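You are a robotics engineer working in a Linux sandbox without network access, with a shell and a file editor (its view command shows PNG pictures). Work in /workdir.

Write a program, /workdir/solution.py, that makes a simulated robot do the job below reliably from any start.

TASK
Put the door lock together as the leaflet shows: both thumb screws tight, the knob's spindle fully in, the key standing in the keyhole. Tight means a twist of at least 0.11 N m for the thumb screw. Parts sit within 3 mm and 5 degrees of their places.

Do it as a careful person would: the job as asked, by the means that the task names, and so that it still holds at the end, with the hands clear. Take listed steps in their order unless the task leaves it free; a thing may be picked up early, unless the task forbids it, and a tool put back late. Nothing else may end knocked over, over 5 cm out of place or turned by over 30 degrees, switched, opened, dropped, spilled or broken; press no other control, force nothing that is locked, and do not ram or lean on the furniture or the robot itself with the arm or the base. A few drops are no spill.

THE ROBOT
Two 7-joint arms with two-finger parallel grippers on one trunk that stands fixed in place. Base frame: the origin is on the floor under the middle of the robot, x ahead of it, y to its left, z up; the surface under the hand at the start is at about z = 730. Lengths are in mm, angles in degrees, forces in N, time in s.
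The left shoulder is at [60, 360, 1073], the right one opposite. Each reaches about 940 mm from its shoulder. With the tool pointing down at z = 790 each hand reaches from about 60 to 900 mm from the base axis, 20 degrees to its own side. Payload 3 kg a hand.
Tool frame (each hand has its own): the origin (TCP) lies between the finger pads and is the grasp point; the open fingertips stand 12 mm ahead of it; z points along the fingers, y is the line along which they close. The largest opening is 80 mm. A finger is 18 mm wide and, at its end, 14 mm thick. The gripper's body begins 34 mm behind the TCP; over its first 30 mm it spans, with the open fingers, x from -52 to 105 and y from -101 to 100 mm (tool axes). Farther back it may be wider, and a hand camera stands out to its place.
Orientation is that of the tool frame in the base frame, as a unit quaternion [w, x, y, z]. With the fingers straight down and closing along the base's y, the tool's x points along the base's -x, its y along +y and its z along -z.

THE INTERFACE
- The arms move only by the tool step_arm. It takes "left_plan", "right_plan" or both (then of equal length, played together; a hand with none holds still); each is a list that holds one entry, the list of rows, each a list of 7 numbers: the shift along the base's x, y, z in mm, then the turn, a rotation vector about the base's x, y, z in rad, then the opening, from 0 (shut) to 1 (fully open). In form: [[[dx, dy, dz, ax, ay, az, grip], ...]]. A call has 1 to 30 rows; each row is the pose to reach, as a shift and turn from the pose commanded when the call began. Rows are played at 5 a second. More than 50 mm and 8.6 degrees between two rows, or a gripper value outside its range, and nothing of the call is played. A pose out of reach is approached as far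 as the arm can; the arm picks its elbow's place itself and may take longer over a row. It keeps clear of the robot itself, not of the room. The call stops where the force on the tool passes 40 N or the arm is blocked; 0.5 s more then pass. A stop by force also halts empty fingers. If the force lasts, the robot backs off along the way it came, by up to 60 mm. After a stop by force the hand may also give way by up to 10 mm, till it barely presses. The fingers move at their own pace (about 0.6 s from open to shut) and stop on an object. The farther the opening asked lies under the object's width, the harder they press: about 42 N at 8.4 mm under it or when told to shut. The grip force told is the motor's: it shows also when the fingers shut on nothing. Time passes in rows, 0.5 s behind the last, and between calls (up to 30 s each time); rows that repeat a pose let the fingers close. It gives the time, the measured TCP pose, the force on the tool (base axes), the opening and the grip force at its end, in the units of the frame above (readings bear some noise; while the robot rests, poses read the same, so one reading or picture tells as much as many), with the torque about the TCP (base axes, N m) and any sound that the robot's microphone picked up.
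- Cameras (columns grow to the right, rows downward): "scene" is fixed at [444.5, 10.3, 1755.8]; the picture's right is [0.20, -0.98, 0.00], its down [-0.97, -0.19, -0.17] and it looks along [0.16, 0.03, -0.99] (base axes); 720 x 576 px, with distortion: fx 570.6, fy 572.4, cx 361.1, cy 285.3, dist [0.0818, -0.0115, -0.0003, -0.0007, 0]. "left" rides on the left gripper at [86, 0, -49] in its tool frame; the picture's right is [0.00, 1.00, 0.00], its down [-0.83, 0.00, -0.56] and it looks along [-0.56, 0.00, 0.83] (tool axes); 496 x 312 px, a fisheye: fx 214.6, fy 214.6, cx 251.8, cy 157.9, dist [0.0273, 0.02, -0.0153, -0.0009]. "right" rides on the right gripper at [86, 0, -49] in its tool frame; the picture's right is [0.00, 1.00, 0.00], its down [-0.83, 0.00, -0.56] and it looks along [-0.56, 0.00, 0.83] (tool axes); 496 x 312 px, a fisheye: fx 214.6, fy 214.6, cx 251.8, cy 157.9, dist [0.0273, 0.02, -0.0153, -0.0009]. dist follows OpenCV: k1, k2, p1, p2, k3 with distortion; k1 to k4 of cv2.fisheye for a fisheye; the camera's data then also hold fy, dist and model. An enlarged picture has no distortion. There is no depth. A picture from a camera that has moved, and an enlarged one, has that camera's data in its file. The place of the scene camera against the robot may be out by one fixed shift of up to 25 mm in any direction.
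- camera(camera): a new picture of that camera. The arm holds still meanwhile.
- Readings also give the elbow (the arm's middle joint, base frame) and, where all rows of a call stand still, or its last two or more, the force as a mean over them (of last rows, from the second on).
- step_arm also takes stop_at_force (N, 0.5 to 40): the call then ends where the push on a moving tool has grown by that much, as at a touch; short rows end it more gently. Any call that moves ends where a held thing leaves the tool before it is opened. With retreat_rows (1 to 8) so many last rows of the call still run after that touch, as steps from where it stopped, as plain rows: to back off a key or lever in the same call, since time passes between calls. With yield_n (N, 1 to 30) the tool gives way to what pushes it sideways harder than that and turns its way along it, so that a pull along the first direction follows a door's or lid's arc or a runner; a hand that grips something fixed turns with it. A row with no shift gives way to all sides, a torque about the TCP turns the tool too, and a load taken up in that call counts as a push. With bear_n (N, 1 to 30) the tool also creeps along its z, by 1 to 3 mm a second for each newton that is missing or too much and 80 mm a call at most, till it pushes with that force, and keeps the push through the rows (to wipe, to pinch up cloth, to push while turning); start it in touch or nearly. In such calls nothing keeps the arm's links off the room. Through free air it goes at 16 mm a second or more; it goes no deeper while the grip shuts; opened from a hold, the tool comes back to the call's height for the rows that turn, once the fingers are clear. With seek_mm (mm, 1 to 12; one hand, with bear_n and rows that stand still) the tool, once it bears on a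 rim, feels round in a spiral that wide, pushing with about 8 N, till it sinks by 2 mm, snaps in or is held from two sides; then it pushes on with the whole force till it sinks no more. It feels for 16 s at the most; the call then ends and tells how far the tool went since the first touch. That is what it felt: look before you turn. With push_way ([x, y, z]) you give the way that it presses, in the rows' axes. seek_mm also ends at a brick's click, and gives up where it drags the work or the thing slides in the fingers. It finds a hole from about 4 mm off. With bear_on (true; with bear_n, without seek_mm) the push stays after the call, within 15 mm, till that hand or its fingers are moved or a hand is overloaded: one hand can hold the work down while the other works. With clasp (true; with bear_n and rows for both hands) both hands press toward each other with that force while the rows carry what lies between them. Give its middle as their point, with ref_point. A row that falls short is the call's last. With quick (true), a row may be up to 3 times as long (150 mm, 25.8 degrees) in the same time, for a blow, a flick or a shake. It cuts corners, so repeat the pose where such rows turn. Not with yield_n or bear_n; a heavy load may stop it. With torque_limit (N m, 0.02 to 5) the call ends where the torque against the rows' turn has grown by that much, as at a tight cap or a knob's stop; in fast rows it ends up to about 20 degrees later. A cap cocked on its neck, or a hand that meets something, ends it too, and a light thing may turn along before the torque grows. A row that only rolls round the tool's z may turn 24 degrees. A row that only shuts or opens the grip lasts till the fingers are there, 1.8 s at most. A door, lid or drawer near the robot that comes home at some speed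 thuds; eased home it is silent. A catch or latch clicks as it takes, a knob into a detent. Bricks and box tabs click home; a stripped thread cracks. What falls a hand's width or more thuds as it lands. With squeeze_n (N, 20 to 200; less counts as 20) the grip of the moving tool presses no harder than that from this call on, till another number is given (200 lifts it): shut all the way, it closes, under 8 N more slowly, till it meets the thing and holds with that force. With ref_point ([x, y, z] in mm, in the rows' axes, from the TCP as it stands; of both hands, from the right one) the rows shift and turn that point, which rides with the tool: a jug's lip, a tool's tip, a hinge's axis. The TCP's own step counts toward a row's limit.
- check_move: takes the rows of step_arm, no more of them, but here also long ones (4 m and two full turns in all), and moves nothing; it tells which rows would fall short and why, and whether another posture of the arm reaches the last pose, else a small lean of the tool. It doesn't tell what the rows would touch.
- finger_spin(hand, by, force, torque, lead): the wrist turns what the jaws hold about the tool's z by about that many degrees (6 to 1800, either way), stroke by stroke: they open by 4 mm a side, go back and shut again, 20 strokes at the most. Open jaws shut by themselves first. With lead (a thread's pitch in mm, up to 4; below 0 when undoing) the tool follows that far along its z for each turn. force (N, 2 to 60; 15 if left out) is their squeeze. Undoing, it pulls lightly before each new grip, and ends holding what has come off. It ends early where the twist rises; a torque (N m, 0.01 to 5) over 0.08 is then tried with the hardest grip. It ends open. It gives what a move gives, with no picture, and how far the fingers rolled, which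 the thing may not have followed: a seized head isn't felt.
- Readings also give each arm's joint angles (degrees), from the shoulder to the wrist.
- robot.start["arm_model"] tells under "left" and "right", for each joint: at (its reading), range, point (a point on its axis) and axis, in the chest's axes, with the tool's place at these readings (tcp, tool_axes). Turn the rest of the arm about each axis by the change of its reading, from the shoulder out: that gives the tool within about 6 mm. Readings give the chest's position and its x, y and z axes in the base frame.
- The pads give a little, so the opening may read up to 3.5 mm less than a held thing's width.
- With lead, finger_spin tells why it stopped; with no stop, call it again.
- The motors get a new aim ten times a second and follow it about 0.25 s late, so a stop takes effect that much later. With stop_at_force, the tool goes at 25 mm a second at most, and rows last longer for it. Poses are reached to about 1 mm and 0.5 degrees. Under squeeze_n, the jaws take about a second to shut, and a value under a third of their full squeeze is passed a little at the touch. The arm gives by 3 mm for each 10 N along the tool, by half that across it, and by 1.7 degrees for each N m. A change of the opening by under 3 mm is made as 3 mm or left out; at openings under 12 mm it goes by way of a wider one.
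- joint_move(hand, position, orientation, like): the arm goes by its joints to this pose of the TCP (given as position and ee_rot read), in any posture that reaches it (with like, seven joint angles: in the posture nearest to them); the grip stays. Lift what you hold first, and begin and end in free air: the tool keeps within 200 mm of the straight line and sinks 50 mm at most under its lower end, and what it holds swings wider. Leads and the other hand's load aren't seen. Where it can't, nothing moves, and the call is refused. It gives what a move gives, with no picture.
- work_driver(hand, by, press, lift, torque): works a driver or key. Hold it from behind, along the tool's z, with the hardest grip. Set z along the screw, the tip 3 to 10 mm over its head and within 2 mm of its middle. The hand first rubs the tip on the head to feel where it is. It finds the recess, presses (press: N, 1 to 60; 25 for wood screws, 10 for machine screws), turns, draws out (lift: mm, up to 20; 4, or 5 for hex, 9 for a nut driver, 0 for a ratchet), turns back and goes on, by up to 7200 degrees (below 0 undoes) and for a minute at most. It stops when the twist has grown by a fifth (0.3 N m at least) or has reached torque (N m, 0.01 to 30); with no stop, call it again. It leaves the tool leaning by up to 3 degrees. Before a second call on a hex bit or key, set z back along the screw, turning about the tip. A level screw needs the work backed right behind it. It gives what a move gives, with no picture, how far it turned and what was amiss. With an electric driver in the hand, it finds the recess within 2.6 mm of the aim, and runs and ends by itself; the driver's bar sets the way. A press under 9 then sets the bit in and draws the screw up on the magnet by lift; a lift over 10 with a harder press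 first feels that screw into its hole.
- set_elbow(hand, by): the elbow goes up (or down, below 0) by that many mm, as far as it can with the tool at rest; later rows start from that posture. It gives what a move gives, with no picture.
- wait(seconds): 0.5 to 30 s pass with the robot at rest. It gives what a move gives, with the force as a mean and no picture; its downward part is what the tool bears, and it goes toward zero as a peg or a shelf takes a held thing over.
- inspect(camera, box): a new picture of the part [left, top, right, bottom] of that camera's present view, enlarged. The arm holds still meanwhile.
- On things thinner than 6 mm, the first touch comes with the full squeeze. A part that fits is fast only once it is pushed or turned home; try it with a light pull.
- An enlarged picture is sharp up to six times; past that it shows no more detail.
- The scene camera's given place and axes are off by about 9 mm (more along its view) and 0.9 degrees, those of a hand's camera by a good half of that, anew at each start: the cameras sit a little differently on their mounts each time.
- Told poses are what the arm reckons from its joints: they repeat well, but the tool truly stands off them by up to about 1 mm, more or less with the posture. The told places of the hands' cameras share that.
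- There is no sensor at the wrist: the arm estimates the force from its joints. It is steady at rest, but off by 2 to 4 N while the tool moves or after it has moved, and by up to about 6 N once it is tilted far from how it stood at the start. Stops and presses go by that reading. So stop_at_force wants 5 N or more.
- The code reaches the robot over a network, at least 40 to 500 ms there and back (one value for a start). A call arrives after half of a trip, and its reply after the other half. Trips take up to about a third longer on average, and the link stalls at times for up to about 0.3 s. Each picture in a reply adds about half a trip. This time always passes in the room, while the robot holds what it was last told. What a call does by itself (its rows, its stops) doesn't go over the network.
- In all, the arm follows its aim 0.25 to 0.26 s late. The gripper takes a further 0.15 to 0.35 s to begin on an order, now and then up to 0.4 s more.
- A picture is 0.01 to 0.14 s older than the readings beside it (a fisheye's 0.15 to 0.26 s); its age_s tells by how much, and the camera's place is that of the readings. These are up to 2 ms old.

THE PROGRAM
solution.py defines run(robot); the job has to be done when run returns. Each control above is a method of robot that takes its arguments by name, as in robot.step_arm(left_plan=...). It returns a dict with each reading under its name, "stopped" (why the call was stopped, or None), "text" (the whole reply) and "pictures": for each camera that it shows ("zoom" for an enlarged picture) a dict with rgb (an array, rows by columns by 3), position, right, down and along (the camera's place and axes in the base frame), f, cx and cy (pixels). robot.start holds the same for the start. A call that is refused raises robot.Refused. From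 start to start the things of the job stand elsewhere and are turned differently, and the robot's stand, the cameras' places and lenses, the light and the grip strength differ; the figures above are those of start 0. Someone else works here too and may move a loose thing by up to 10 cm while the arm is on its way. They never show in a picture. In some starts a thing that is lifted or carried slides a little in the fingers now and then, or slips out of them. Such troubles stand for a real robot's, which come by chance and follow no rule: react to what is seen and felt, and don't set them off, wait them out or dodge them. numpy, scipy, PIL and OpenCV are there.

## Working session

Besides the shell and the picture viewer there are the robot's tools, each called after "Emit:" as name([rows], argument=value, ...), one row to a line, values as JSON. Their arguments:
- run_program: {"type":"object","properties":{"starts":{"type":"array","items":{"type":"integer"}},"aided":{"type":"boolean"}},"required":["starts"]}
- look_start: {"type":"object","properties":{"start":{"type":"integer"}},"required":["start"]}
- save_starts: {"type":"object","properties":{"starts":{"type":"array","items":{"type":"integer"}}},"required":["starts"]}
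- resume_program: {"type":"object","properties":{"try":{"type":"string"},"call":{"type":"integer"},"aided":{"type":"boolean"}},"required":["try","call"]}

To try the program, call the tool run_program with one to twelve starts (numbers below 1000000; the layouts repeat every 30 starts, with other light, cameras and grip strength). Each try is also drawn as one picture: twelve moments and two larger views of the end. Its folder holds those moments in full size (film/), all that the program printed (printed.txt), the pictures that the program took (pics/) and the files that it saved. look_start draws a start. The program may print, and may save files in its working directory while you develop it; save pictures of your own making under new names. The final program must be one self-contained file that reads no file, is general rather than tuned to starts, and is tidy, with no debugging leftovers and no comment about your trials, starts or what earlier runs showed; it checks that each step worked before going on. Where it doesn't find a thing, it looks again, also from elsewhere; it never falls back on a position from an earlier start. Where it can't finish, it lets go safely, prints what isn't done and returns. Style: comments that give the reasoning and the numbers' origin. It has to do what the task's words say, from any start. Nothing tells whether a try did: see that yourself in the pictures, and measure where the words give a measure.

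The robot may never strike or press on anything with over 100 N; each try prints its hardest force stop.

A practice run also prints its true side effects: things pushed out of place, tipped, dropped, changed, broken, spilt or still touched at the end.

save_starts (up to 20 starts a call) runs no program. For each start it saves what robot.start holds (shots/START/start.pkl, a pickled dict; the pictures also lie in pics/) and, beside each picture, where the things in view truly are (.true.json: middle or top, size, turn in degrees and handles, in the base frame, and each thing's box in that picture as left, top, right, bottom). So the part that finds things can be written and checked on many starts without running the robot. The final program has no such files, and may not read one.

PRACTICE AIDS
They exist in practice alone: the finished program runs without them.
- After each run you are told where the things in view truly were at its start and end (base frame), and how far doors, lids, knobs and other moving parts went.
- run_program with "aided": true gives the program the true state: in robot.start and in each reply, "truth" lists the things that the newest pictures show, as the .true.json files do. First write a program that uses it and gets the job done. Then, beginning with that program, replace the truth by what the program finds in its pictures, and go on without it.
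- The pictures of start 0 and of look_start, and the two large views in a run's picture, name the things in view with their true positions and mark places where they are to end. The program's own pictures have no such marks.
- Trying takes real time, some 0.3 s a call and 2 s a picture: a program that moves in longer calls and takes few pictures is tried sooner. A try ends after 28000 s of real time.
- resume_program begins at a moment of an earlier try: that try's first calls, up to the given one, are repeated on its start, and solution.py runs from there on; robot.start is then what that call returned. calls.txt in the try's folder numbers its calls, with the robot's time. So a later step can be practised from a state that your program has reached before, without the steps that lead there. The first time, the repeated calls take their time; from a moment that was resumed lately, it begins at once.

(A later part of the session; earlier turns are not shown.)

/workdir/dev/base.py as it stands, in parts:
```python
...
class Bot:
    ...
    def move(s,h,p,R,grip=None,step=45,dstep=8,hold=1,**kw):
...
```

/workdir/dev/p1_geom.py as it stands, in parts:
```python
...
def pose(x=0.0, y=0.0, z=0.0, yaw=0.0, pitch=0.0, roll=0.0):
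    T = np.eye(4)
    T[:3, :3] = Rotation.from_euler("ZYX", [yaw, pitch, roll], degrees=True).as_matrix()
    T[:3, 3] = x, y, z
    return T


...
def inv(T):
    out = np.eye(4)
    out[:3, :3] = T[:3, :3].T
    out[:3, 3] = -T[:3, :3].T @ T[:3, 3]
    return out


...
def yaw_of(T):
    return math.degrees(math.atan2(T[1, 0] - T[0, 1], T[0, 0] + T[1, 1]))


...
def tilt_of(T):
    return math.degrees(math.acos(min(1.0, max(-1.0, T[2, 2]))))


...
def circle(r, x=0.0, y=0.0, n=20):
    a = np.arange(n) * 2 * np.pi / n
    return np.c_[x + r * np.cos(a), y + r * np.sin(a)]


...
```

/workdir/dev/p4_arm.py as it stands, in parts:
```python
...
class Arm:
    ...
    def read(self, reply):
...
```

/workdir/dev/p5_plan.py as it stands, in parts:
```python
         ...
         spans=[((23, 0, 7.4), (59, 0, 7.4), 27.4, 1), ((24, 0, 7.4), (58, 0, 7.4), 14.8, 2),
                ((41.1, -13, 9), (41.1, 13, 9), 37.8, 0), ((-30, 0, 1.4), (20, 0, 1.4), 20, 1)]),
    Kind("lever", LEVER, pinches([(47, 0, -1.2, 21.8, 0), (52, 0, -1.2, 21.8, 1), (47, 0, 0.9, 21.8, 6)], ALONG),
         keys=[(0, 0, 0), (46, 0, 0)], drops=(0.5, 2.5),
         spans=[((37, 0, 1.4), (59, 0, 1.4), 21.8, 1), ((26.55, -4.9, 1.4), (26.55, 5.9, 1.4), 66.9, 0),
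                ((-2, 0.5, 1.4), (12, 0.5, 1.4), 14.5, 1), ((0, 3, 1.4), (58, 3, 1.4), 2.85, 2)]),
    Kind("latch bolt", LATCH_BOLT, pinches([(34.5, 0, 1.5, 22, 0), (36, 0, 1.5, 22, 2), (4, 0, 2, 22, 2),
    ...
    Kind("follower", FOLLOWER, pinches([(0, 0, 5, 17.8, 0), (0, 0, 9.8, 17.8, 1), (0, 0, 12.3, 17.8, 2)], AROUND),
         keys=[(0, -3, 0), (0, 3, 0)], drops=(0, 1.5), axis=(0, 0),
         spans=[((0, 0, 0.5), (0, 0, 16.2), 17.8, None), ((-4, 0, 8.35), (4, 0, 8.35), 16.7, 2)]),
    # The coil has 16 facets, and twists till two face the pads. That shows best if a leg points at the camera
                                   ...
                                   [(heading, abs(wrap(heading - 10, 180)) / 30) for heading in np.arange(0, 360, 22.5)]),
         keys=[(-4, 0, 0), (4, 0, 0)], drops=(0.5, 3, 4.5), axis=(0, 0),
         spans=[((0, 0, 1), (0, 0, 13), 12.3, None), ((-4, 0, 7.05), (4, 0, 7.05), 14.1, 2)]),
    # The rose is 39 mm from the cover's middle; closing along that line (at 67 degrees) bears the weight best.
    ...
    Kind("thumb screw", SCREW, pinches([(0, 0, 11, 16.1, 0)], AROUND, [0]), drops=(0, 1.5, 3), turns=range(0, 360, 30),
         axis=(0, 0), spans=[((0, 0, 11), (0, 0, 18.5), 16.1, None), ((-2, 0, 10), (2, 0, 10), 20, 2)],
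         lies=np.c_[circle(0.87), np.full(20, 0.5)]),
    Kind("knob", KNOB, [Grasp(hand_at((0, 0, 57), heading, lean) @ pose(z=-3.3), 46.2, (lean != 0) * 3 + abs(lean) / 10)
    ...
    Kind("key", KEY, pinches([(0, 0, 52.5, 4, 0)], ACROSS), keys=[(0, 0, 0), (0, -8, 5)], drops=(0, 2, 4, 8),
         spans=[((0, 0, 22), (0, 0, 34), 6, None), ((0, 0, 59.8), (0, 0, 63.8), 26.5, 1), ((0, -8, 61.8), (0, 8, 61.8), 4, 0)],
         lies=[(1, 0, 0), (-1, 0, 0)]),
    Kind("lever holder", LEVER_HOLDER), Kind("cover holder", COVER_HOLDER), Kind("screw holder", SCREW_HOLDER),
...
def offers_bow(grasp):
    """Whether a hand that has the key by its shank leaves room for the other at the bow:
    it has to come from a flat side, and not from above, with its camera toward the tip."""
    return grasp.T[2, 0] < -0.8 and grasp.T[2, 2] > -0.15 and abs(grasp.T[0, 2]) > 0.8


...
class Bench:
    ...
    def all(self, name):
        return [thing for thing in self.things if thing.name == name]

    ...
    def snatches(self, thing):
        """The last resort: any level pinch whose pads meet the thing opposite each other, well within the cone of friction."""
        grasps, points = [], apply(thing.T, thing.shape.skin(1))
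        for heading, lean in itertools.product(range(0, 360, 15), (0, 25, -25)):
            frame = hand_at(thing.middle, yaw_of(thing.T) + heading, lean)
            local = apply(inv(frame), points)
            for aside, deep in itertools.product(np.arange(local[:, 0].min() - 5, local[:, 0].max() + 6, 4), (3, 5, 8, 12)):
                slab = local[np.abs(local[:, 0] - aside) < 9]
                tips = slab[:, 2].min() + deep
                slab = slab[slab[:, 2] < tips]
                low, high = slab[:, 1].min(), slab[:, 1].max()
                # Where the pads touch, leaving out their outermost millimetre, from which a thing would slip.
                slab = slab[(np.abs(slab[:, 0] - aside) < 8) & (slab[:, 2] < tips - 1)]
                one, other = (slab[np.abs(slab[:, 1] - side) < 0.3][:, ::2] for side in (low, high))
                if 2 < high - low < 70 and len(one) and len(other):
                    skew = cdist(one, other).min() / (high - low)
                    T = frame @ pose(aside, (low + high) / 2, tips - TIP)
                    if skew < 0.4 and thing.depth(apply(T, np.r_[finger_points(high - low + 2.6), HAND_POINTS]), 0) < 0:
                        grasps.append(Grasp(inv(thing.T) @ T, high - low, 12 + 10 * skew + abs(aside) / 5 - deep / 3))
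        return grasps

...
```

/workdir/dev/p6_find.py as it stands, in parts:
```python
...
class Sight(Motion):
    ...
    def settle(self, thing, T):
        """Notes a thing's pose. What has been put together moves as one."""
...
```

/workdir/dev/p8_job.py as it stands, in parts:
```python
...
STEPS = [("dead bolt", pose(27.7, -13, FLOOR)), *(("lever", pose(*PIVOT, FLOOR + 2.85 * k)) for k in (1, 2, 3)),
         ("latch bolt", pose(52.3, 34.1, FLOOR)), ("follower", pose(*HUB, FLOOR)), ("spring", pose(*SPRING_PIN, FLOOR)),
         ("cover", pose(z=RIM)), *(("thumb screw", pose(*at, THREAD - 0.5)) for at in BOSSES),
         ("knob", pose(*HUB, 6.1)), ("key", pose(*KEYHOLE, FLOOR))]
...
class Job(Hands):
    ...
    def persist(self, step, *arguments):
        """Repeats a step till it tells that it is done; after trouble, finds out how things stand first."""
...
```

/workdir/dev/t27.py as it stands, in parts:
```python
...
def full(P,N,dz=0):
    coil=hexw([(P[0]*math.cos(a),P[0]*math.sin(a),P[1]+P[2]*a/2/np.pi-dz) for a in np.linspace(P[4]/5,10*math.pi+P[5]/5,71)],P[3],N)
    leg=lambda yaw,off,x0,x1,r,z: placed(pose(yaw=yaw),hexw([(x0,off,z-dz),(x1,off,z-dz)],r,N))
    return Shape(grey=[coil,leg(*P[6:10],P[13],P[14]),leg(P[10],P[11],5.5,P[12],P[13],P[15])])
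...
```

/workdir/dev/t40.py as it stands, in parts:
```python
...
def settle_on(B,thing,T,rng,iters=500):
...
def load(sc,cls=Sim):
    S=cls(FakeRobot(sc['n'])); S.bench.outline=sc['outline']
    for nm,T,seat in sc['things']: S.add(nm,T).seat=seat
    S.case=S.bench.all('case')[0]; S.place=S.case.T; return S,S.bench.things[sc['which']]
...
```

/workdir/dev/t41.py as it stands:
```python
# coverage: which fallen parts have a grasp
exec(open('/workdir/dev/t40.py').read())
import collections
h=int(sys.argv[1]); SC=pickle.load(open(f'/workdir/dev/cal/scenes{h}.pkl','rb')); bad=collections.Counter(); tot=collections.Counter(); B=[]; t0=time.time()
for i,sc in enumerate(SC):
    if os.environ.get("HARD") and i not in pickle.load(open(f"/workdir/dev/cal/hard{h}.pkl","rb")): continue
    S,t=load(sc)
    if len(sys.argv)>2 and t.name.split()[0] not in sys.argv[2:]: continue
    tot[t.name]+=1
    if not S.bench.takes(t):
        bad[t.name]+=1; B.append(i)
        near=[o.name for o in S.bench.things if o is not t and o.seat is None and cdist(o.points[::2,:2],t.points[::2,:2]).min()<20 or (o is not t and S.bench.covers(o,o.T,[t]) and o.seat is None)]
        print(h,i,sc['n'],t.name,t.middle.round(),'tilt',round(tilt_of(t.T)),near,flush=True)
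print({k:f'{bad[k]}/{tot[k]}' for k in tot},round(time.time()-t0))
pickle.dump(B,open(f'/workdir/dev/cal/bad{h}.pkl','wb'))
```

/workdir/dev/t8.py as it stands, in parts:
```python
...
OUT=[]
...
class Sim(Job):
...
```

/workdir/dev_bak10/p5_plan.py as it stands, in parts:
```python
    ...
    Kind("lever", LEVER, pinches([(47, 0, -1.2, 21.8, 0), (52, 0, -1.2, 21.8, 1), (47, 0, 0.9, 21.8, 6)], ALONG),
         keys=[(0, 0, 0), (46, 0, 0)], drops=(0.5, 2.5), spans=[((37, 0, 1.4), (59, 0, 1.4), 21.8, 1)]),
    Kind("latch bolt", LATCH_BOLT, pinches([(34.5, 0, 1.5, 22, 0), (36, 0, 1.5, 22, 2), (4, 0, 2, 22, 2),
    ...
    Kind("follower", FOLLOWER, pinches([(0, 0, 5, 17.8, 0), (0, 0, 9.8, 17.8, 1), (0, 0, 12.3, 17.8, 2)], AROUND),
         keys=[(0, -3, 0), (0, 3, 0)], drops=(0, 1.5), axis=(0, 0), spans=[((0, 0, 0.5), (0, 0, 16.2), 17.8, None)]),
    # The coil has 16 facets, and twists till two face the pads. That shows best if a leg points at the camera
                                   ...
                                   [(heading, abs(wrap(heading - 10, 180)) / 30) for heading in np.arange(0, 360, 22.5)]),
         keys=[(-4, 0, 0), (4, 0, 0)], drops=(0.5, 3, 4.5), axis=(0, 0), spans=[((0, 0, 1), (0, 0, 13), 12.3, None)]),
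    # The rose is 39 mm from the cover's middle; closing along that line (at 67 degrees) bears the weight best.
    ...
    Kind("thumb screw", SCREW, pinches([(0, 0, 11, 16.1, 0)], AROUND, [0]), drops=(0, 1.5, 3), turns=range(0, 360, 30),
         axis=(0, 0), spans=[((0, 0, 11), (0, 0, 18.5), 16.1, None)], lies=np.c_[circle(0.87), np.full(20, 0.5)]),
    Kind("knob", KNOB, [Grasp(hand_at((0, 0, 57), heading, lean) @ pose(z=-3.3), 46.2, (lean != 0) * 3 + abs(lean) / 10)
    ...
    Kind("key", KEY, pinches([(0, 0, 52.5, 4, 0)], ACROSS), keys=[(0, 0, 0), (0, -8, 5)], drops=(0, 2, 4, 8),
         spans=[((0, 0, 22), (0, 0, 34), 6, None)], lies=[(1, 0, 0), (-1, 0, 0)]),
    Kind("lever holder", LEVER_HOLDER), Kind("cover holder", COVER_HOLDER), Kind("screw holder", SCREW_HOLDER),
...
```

```bash
cd /workdir && cat > dev/t42.py <<'EOF'
# whole recovery on the fallen-part scenes
exec(open('/workdir/dev/t40.py').read())
import collections
RNG=np.random.default_rng(0)
class Sim3(Sim):
    def take(s,thing,move):
        for a in s.arms: a.load=None
        Sim.take(s,thing,move); OUT[-1]=f"[t{tilt_of(thing.T):.0f} {move.arm.name[0].upper()} g{move.grasp.cost:.0f} w{move.grasp.width:.0f}"
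    def set_down(s,move):
        t=move.arm.load; s.settle(t,settle_on(s.bench,t,move.goal,RNG,300) if tilt_of(move.goal)>1 else move.goal); OUT[-1]+=f' rel{tilt_of(move.goal):.0f}]'; move.arm.load=None
        if tilt_of(t.T)<4: t.T=pose(*t.T[:2,3],730,yaw_of(t.T))
    def offer(s,arm):
        x, y, _ = inv(arm.hold)[:3, 2]
        arm.load.T = pose(640, 0, s.bench.table + 230, -100 * arm.side - math.degrees(math.atan2(y, x))); OUT[-1]+=' offer]'
h=int(sys.argv[1]); SC=pickle.load(open(f'/workdir/dev/cal/scenes{h}.pkl','rb')); bad=collections.Counter(); tot=collections.Counter(); B=[]
only=list(map(int,sys.argv[2:]))
for i,sc in enumerate(SC):
    if only and i not in only: continue
    if os.environ.get("HARD") and i not in pickle.load(open(f"/workdir/dev/cal/hard{h}.pkl","rb")): continue
    S,t=load(sc,Sim3); OUT.clear(); t0=time.time(); tot[t.name]+=1
    for o in S.bench.all(t.name):
        if o is not t and o.seat is None: o.seat=inv(S.case.T)@o.T
    S.settle=lambda thing,T: setattr(thing,'T',T)
    try: S.persist(S.install,*STEPS[sc['step']])
    except Stuck as e: OUT.append(f'STUCK {e} t{tilt_of(t.T):.0f}'); bad[t.name]+=1
    print(h,i,sc['n'],t.name,len(OUT),' '.join(OUT[:4]+OUT[4:][-1:]),f'{time.time()-t0:.0f}s',flush=True)
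print({k:f'{bad[k]}/{tot[k]}' for k in tot})
EOF
export OMP_NUM_THREADS=1 HARD=1; (timeout 570 python3 dev/t42.py 0 > out/s0.txt 2>&1 &  timeout 570 python3 dev/t42.py 1 > out/s1.txt 2>&1; wait); cat out/s0.txt out/s1.txt | cut -c1-200
```

```text
0 1 0 dead bolt 2 [t38 L g9 w64 rel0] [t0 L g1 w27 2s
0 2 0 lever 2 [t12 L g18 w24 rel5] [t0 L g6 w22 6s
0 5 0 lever 1 STUCK no hand can bring the lever to its place t0 2s
0 16 0 thumb screw 2 [t61 L g12 w16 rel61] [t61 L g5 w16 2s
0 23 0 key 3 [t111 L g14 w20 rel95] [t89 L g4 w6 offer] [t0 R g0 w4 3s
0 36 2 spring 4 [t157 R g11 w13 rel94] [t157 L g12 w28 rel67] [t102 L g7 w12 rel34] [t43 L g4 w12 6s
0 55 4 lever 2 [t14 L g12 w22 rel5] [t0 L g6 w22 8s
0 64 4 thumb screw 2 [t61 L g12 w16 rel61] [t61 L g6 w16 3s
0 77 6 lever 3 [t47 L g16 w5 rel21] [t0 L g7 w22 rel0] [t0 L g6 w22 6s
0 80 6 latch bolt 2 [t13 L g12 w8 rel0] [t0 L g2 w22 3s
0 81 6 latch bolt 2 [t0 L g12 w21 rel0] [t0 L g2 w22 3s
0 85 6 spring 3 [t157 L g12 w29 rel64] [t68 L g7 w12 rel0] [t0 L g1 w12 5s
0 88 6 thumb screw 2 [t90 R g10 w18 rel64] [t61 L g5 w16 3s
0 126 10 lever 2 [t10 L g17 w22 rel4] [t0 L g6 w22 10s
0 132 10 spring 3 [t98 R g14 w2 rel63] [t98 L g11 w12 rel27] [t0 L g1 w12 3s
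0 136 10 thumb screw 2 [t61 L g8 w18 rel58] [t60 L g5 w16 5s
0 147 12 lever 2 [t47 L g11 w67 rel6] [t0 L g7 w22 6s
0 156 12 spring 1 STUCK no hand can bring the spring to its place t91 2s
0 162 12 thumb screw 1 [t90 R g12 w16 2s
0 165 12 knob 2 [t80 L g13 w31 rel22] [t72 L g6 w46 17s
0 171 14 lever 2 [t21 L g15 w6 rel3] [t0 L g6 w22 12s
0 181 14 spring 2 [t157 L g12 w14 rel69] [t0 L g1 w12 3s
0 204 16 spring 1 STUCK no hand can bring the spring to its place t164 3s
0 205 16 spring 3 [t98 L g11 w13 rel43] [t53 L g8 w12 rel0] [t0 L g1 w12 6s
0 211 16 thumb screw 2 [t90 R g12 w16 rel63] [t60 R g4 w16 3s
0 214 16 key 1 STUCK no hand can bring the key to its place t82 1s
0 222 18 lever 2 [t164 L g15 w22 rel56] [t0 L g7 w22 2s
0 228 18 spring 3 [t158 R g12 w29 rel65] [t53 R g8 w12 rel0] [t0 R g1 w12 7s
0 232 18 thumb screw 2 [t123 R g12 w18 rel70] [t90 R g7 w16 4s
0 239 18 key 3 [t89 R g12 w26 rel88] [t89 L g4 w6 offer] [t0 R g0 w4 3s
0 247 20 lever 1 STUCK no hand can bring the lever to its place t24 1s
0 257 20 thumb screw 2 [t90 R g10 w18 rel78] [t90 R g7 w16 4s
0 266 22 lever 2 [t24 L g13 w17 rel8] [t0 L g6 w22 8s
0 267 22 lever 2 [t33 L g10 w68 rel9] [t0 L g6 w22 7s
0 284 22 knob 2 [t71 R g20 w9 rel53] [t71 L g6 w46 5s
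0 300 24 spring 2 [t157 R g14 w2 rel71] [t38 L g4 w12 3s
0 311 26 dead bolt 2 [t43 L g10 w64 rel0] [t0 L g1 w27 2s
0 314 26 lever 2 [t153 L g12 w16 rel83] [t0 L g6 w22 1s
0 316 26 lever 2 [t152 L g15 w9 rel61] [t0 L g6 w22 1s
0 319 26 latch bolt 2 [t22 L g12 w7 rel0] [t0 L g2 w22 2s
0 342 28 lever 1 [t16 L g17 w31 10s
0 345 28 follower 2 [t90 L g10 w24 rel28] [t0 L g2 w18 2s
{'dead bolt': '0/2', 'lever': '2/14', 'thumb screw': '0/8', 'key': '1/3', 'spring': '2/9', 'latch bolt': '0/3', 'knob': '0/2', 'follower': '0/1'}
1 10 1 follower 2 [t90 R g12 w28 rel33] [t0 L g2 w18 3s
1 11 1 follower 2 [t108 L g11 w24 rel45] [t0 L g2 w18 3s
1 16 1 thumb screw 2 [t90 R g17 w5 rel75] [t90 R g7 w16 4s
1 79 7 lever 3 [t164 L g12 w23 rel91] [t180 L g10 w22 rel81] [t0 L g7 w22 2s
1 84 7 spring 3 [t161 R g13 w29 rel66] [t98 L g8 w12 rel30] [t0 L g1 w12 3s
1 95 7 key 2 [t90 L g15 w27 offer] [t0 R g0 w4 3s
1 98 9 lever 2 [t16 L g13 w15 rel5] [t0 L g7 w22 12s
1 99 9 lever 2 [t43 R g15 w5 rel13] [t0 R g6 w22 6s
1 103 9 lever 2 [t168 R g15 w13 rel63] [t0 R g6 w22 2s
1 107 9 follower 2 [t82 R g11 w6 rel50] [t0 R g2 w18 3s
1 109 9 spring 2 [t50 R g11 w14 rel8] [t0 R g1 w12 11s
1 113 9 thumb screw 1 STUCK no hand can bring the thumb screw to its place t124 2s
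1 114 9 thumb screw 1 STUCK no hand can bring the thumb screw to its place t90 2s
1 132 11 spring 3 [t90 R g11 w48 rel47] [t40 R g6 w12 rel0] [t0 R g1 w12 6s
1 145 13 dead bolt 2 [t11 L g8 w64 rel0] [t0 L g1 w27 3s
1 147 13 lever 2 [t25 L g13 w13 rel0] [t0 L g6 w22 3s
1 156 13 spring 2 [t90 L g16 w2 rel44] [t0 L g2 w12 3s
1 157 13 spring 2 [t159 L g11 w12 rel70] [t0 L g1 w12 3s
1 185 15 thumb screw 3 [t180 R g11 w4 rel122] [t124 L g5 w16 rel61] [t90 L g7 w16 7s
1 191 15 key 2 [t89 L g16 w26 offer] [t0 R g0 w4 3s
1 195 17 lever 2 [t17 L g17 w14 rel6] [t0 L g6 w22 9s
1 204 17 spring 3 [t160 L g16 w22 rel62] [t97 L g7 w12 rel29] [t0 L g1 w12 3s
1 211 17 thumb screw 2 [t61 L g11 w17 rel60] [t60 R g4 w16 2s
1 214 17 key 2 [t131 R g14 w26 offer] [t0 L g0 w4 1s
1 229 19 spring 4 [t157 L g10 w13 rel91] [t98 R g8 w12 rel59] [t98 R g8 w12 rel30] [t0 R g1 w12 5s
1 232 19 thumb screw 2 [t60 L g11 w17 rel60] [t61 L g4 w16 3s
1 239 19 key 2 [t85 L g19 w16 offer] [t0 R g0 w4 1s
1 252 21 spring 3 [t158 R g14 w28 rel64] [t54 R g8 w12 rel0] [t0 R g1 w12 6s
1 262 21 key 2 [t89 L g17 w6 offer] [t0 R g0 w4 3s
1 275 23 follower 3 [t90 L g13 w20 rel50] [t90 L g11 w18 rel18] [t0 L g2 w18 4s
1 276 23 spring 1 STUCK no hand can bring the spring to its place t53 2s
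1 277 23 spring 2 [t99 L g12 w31 rel30] [t0 L g1 w12 3s
1 283 23 thumb screw 2 [t61 L g9 w17 rel61] [t61 L g6 w16 5s
1 289 25 dead bolt 2 [t43 L g9 w64 rel0] [t0 L g1 w27 2s
1 296 25 latch bolt 2 [t16 L g12 w7 rel0] [t0 L g2 w22 2s
1 298 25 follower 2 [t76 L g14 w17 rel38] [t0 L g2 w18 13s
1 300 25 spring 2 [t96 L g11 w47 rel21] [t0 L g2 w12 3s
1 301 25 spring 2 [t90 L g17 w2 rel46] [t28 L g3 w12 3s
1 311 25 key 2 [t88 L g16 w26 offer] [t0 R g0 w4 3s
1 329 27 thumb screw 2 [t90 L g12 w19 rel76] [t90 L g7 w16 4s
1 331 27 thumb screw 1 [t60 L g12 w17 3s
1 332 27 knob 2 [t108 R g11 w68 rel65] [t71 R g6 w46 1s
1 340 29 lever 1 STUCK no hand can bring the lever to its place t39 1s
1 343 29 lever 1 STUCK no hand can bring the lever to its place t164 2s
1 346 29 follower 2 [t80 L g13 w25 rel7] [t0 L g2 w18 3s
1 347 29 follower 4 [t90 L g12 w20 rel52] [t90 L g9 w18 rel60] [t90 L g11 w18 rel18] [t0 L g2 w18 5s
{'follower': '0/7', 'thumb screw': '2/9', 'lever': '2/8', 'spring': '1/12', 'key': '0/6', 'dead bolt': '0/2', 'latch bolt': '0/1', 'knob': '0/1'}
```

```bash
cd /workdir && cp dev/p5_plan.py out/p5_morespans.py && python3 - <<'EOF'
p='dev/p5_plan.py'; s=open(p).read()
s=s.replace(''',
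                ((41.1, -13, 9), (41.1, 13, 9), 37.8, 0), ((-30, 0, 1.4), (20, 0, 1.4), 20, 1)]),''',''']),''')
s=s.replace('''drops=(0.5, 2.5),
         spans=[((37, 0, 1.4), (59, 0, 1.4), 21.8, 1), ((26.55, -4.9, 1.4), (26.55, 5.9, 1.4), 66.9, 0),
                ((-2, 0.5, 1.4), (12, 0.5, 1.4), 14.5, 1), ((0, 3, 1.4), (58, 3, 1.4), 2.85, 2)]),''',
'''drops=(0.5, 2.5), spans=[((37, 0, 1.4), (59, 0, 1.4), 21.8, 1)]),''')
s=s.replace('''drops=(0, 1.5), axis=(0, 0),
         spans=[((0, 0, 0.5), (0, 0, 16.2), 17.8, None), ((-4, 0, 8.35), (4, 0, 8.35), 16.7, 2)]),''','''drops=(0, 1.5), axis=(0, 0), spans=[((0, 0, 0.5), (0, 0, 16.2), 17.8, None)]),''')
s=s.replace('''drops=(0.5, 3, 4.5), axis=(0, 0),
         spans=[((0, 0, 1), (0, 0, 13), 12.3, None), ((-4, 0, 7.05), (4, 0, 7.05), 14.1, 2)]),''','''drops=(0.5, 3, 4.5), axis=(0, 0), spans=[((0, 0, 1), (0, 0, 13), 12.3, None)]),''')
s=s.replace('''axis=(0, 0), spans=[((0, 0, 11), (0, 0, 18.5), 16.1, None), ((-2, 0, 10), (2, 0, 10), 20, 2)],
         lies=np.c_[circle(0.87), np.full(20, 0.5)]),''','''axis=(0, 0), spans=[((0, 0, 11), (0, 0, 18.5), 16.1, None)], lies=np.c_[circle(0.87), np.full(20, 0.5)]),''')
s=s.replace('''spans=[((0, 0, 22), (0, 0, 34), 6, None), ((0, 0, 59.8), (0, 0, 63.8), 26.5, 1), ((0, -8, 61.8), (0, 8, 61.8), 4, 0)],
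         lies''','''spans=[((0, 0, 22), (0, 0, 34), 6, None)], lies''')
s=s.replace("return grasp.T[2, 0] < -0.8 and grasp.T[2, 2] > -0.15 and abs(grasp.T[0, 2]) > 0.8","return grasp.T[2, 3] < 38 and grasp.T[2, 0] < -0.8 and grasp.T[2, 2] > -0.15 and abs(grasp.T[0, 2]) > 0.8")
open(p,'w').write(s)
EOF
export OMP_NUM_THREADS=1; (timeout 570 python3 dev/t41.py 0 > out/s0.txt 2>&1 &  timeout 570 python3 dev/t41.py 1 > out/s1.txt 2>&1; wait); cat out/s0.txt out/s1.txt
```

```text
0 5 0 lever [865. 330. 740.] tilt 0 ['lever holder', 'lever']
0 27 2 lever [795. 260. 740.] tilt 0 ['lever holder', 'lever']
0 75 6 lever [819. 294. 740.] tilt 180 ['lever holder', 'lever']
0 156 12 spring [599.   8. 746.] tilt 91 ['case']
0 172 14 lever [816. 178. 740.] tilt 0 ['lever holder', 'lever']
0 204 16 spring [660.  49. 738.] tilt 164 ['case']
0 214 16 key [634. -81. 738.] tilt 82 ['screw holder']
0 246 20 lever [787. 247. 740.] tilt 0 ['lever holder']
0 247 20 lever [665. 119. 738.] tilt 24 ['case']
0 269 22 lever [722. 102. 732.] tilt 1 ['lever holder', 'lever', 'latch bolt']
0 292 24 lever [736. 221. 731.] tilt 0 ['lever holder', 'latch bolt']
0 293 24 lever [712. 104. 731.] tilt 180 ['case']
{'dead bolt': '0/30', 'lever': '9/90', 'latch bolt': '0/30', 'follower': '0/30', 'spring': '2/30', 'cover': '0/30', 'thumb screw': '0/60', 'knob': '0/29', 'key': '1/30'} 246
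1 113 9 thumb screw [695. -70. 741.] tilt 124 ['case', 'screw holder']
1 114 9 thumb screw [690. -71. 738.] tilt 90 ['case', 'screw holder']
1 122 11 lever [691. 148. 731.] tilt 0 ['case']
1 247 21 lever [786. 247. 739.] tilt 0 ['lever holder']
1 276 23 spring [667.  64. 741.] tilt 53 ['case']
1 295 25 lever [662. 187. 731.] tilt 180 ['case']
1 317 27 lever [779. 246. 739.] tilt 0 ['lever holder', 'lever']
1 318 27 lever [696. 129. 731.] tilt 180 ['case']
1 340 29 lever [778. 254. 746.] tilt 39 ['lever holder']
1 341 29 lever [772. 245. 740.] tilt 0 ['lever holder', 'lever']
{'dead bolt': '0/30', 'lever': '7/90', 'latch bolt': '0/30', 'follower': '0/30', 'spring': '1/30', 'cover': '0/30', 'thumb screw': '2/60', 'knob': '0/30', 'key': '0/30'} 256
```

```bash
cd /workdir && sed -i 's/(3, 5, 8, 12)):/(2, 3.5, 5, 8, 12)):/' dev/p5_plan.py && cp dev/cal/bad0.pkl dev/cal/hard0.pkl; cp dev/cal/bad1.pkl dev/cal/hard1.pkl
export OMP_NUM_THREADS=1 HARD=1; (timeout 570 python3 dev/t42.py 0 > out/s0.txt 2>&1 &  timeout 570 python3 dev/t42.py 1 > out/s1.txt 2>&1; wait); cat out/s0.txt out/s1.txt | cut -c1-200
```

```text
0 5 0 lever 1 STUCK no hand can bring the lever to its place t0 2s
0 27 2 lever 2 [t0 L g13 w67 rel0] [t0 L g7 w22 4s
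0 75 6 lever 3 [t180 L g13 w69 rel115] [t180 L g10 w22 rel84] [t0 L g6 w22 3s
0 156 12 spring 3 [t91 R g12 w12 rel58] [t45 L g6 w12 rel0] [t0 R g1 w12 6s
0 172 14 lever 2 [t0 L g12 w69 rel0] [t0 L g6 w22 3s
0 204 16 spring 1 STUCK no hand can bring the spring to its place t164 3s
0 214 16 key 1 STUCK no hand can bring the key to its place t82 1s
0 246 20 lever 2 [t0 L g12 w69 rel0] [t0 R g6 w22 4s
0 247 20 lever 1 STUCK no hand can bring the lever to its place t24 2s
0 269 22 lever 1 [t1 L g18 w14 10s
0 292 24 lever 2 [t0 L g11 w16 rel0] [t0 L g6 w22 4s
0 293 24 lever 3 [t180 L g14 w68 rel115] [t171 L g15 w22 rel73] [t0 L g6 w22 4s
{'lever': '2/9', 'spring': '1/2', 'key': '1/1'}
1 113 9 thumb screw 1 STUCK no hand can bring the thumb screw to its place t124 2s
1 114 9 thumb screw 1 STUCK no hand can bring the thumb screw to its place t90 2s
1 122 11 lever 2 [t0 L g12 w69 rel0] [t0 R g6 w22 4s
1 247 21 lever 2 [t0 L g12 w69 rel0] [t0 R g6 w22 4s
1 276 23 spring 1 STUCK no hand can bring the spring to its place t53 3s
1 295 25 lever 6 [t180 L g13 w67 rel124] [t180 L g10 w22 rel116] [t180 L g10 w22 rel111] [t179 L g10 w22 rel84] [t0 L g6 w22 4s
1 317 27 lever 2 [t0 L g12 w69 rel0] [t0 L g7 w22 3s
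1 318 27 lever 3 [t180 L g17 w14 rel96] [t180 L g10 w22 rel81] [t0 L g7 w22 4s
1 340 29 lever 1 STUCK no hand can bring the lever to its place t39 1s
1 341 29 lever 2 [t0 L g19 w12 rel0] [t0 L g6 w22 4s
{'thumb screw': '2/2', 'lever': '1/7', 'spring': '1/1'}
```

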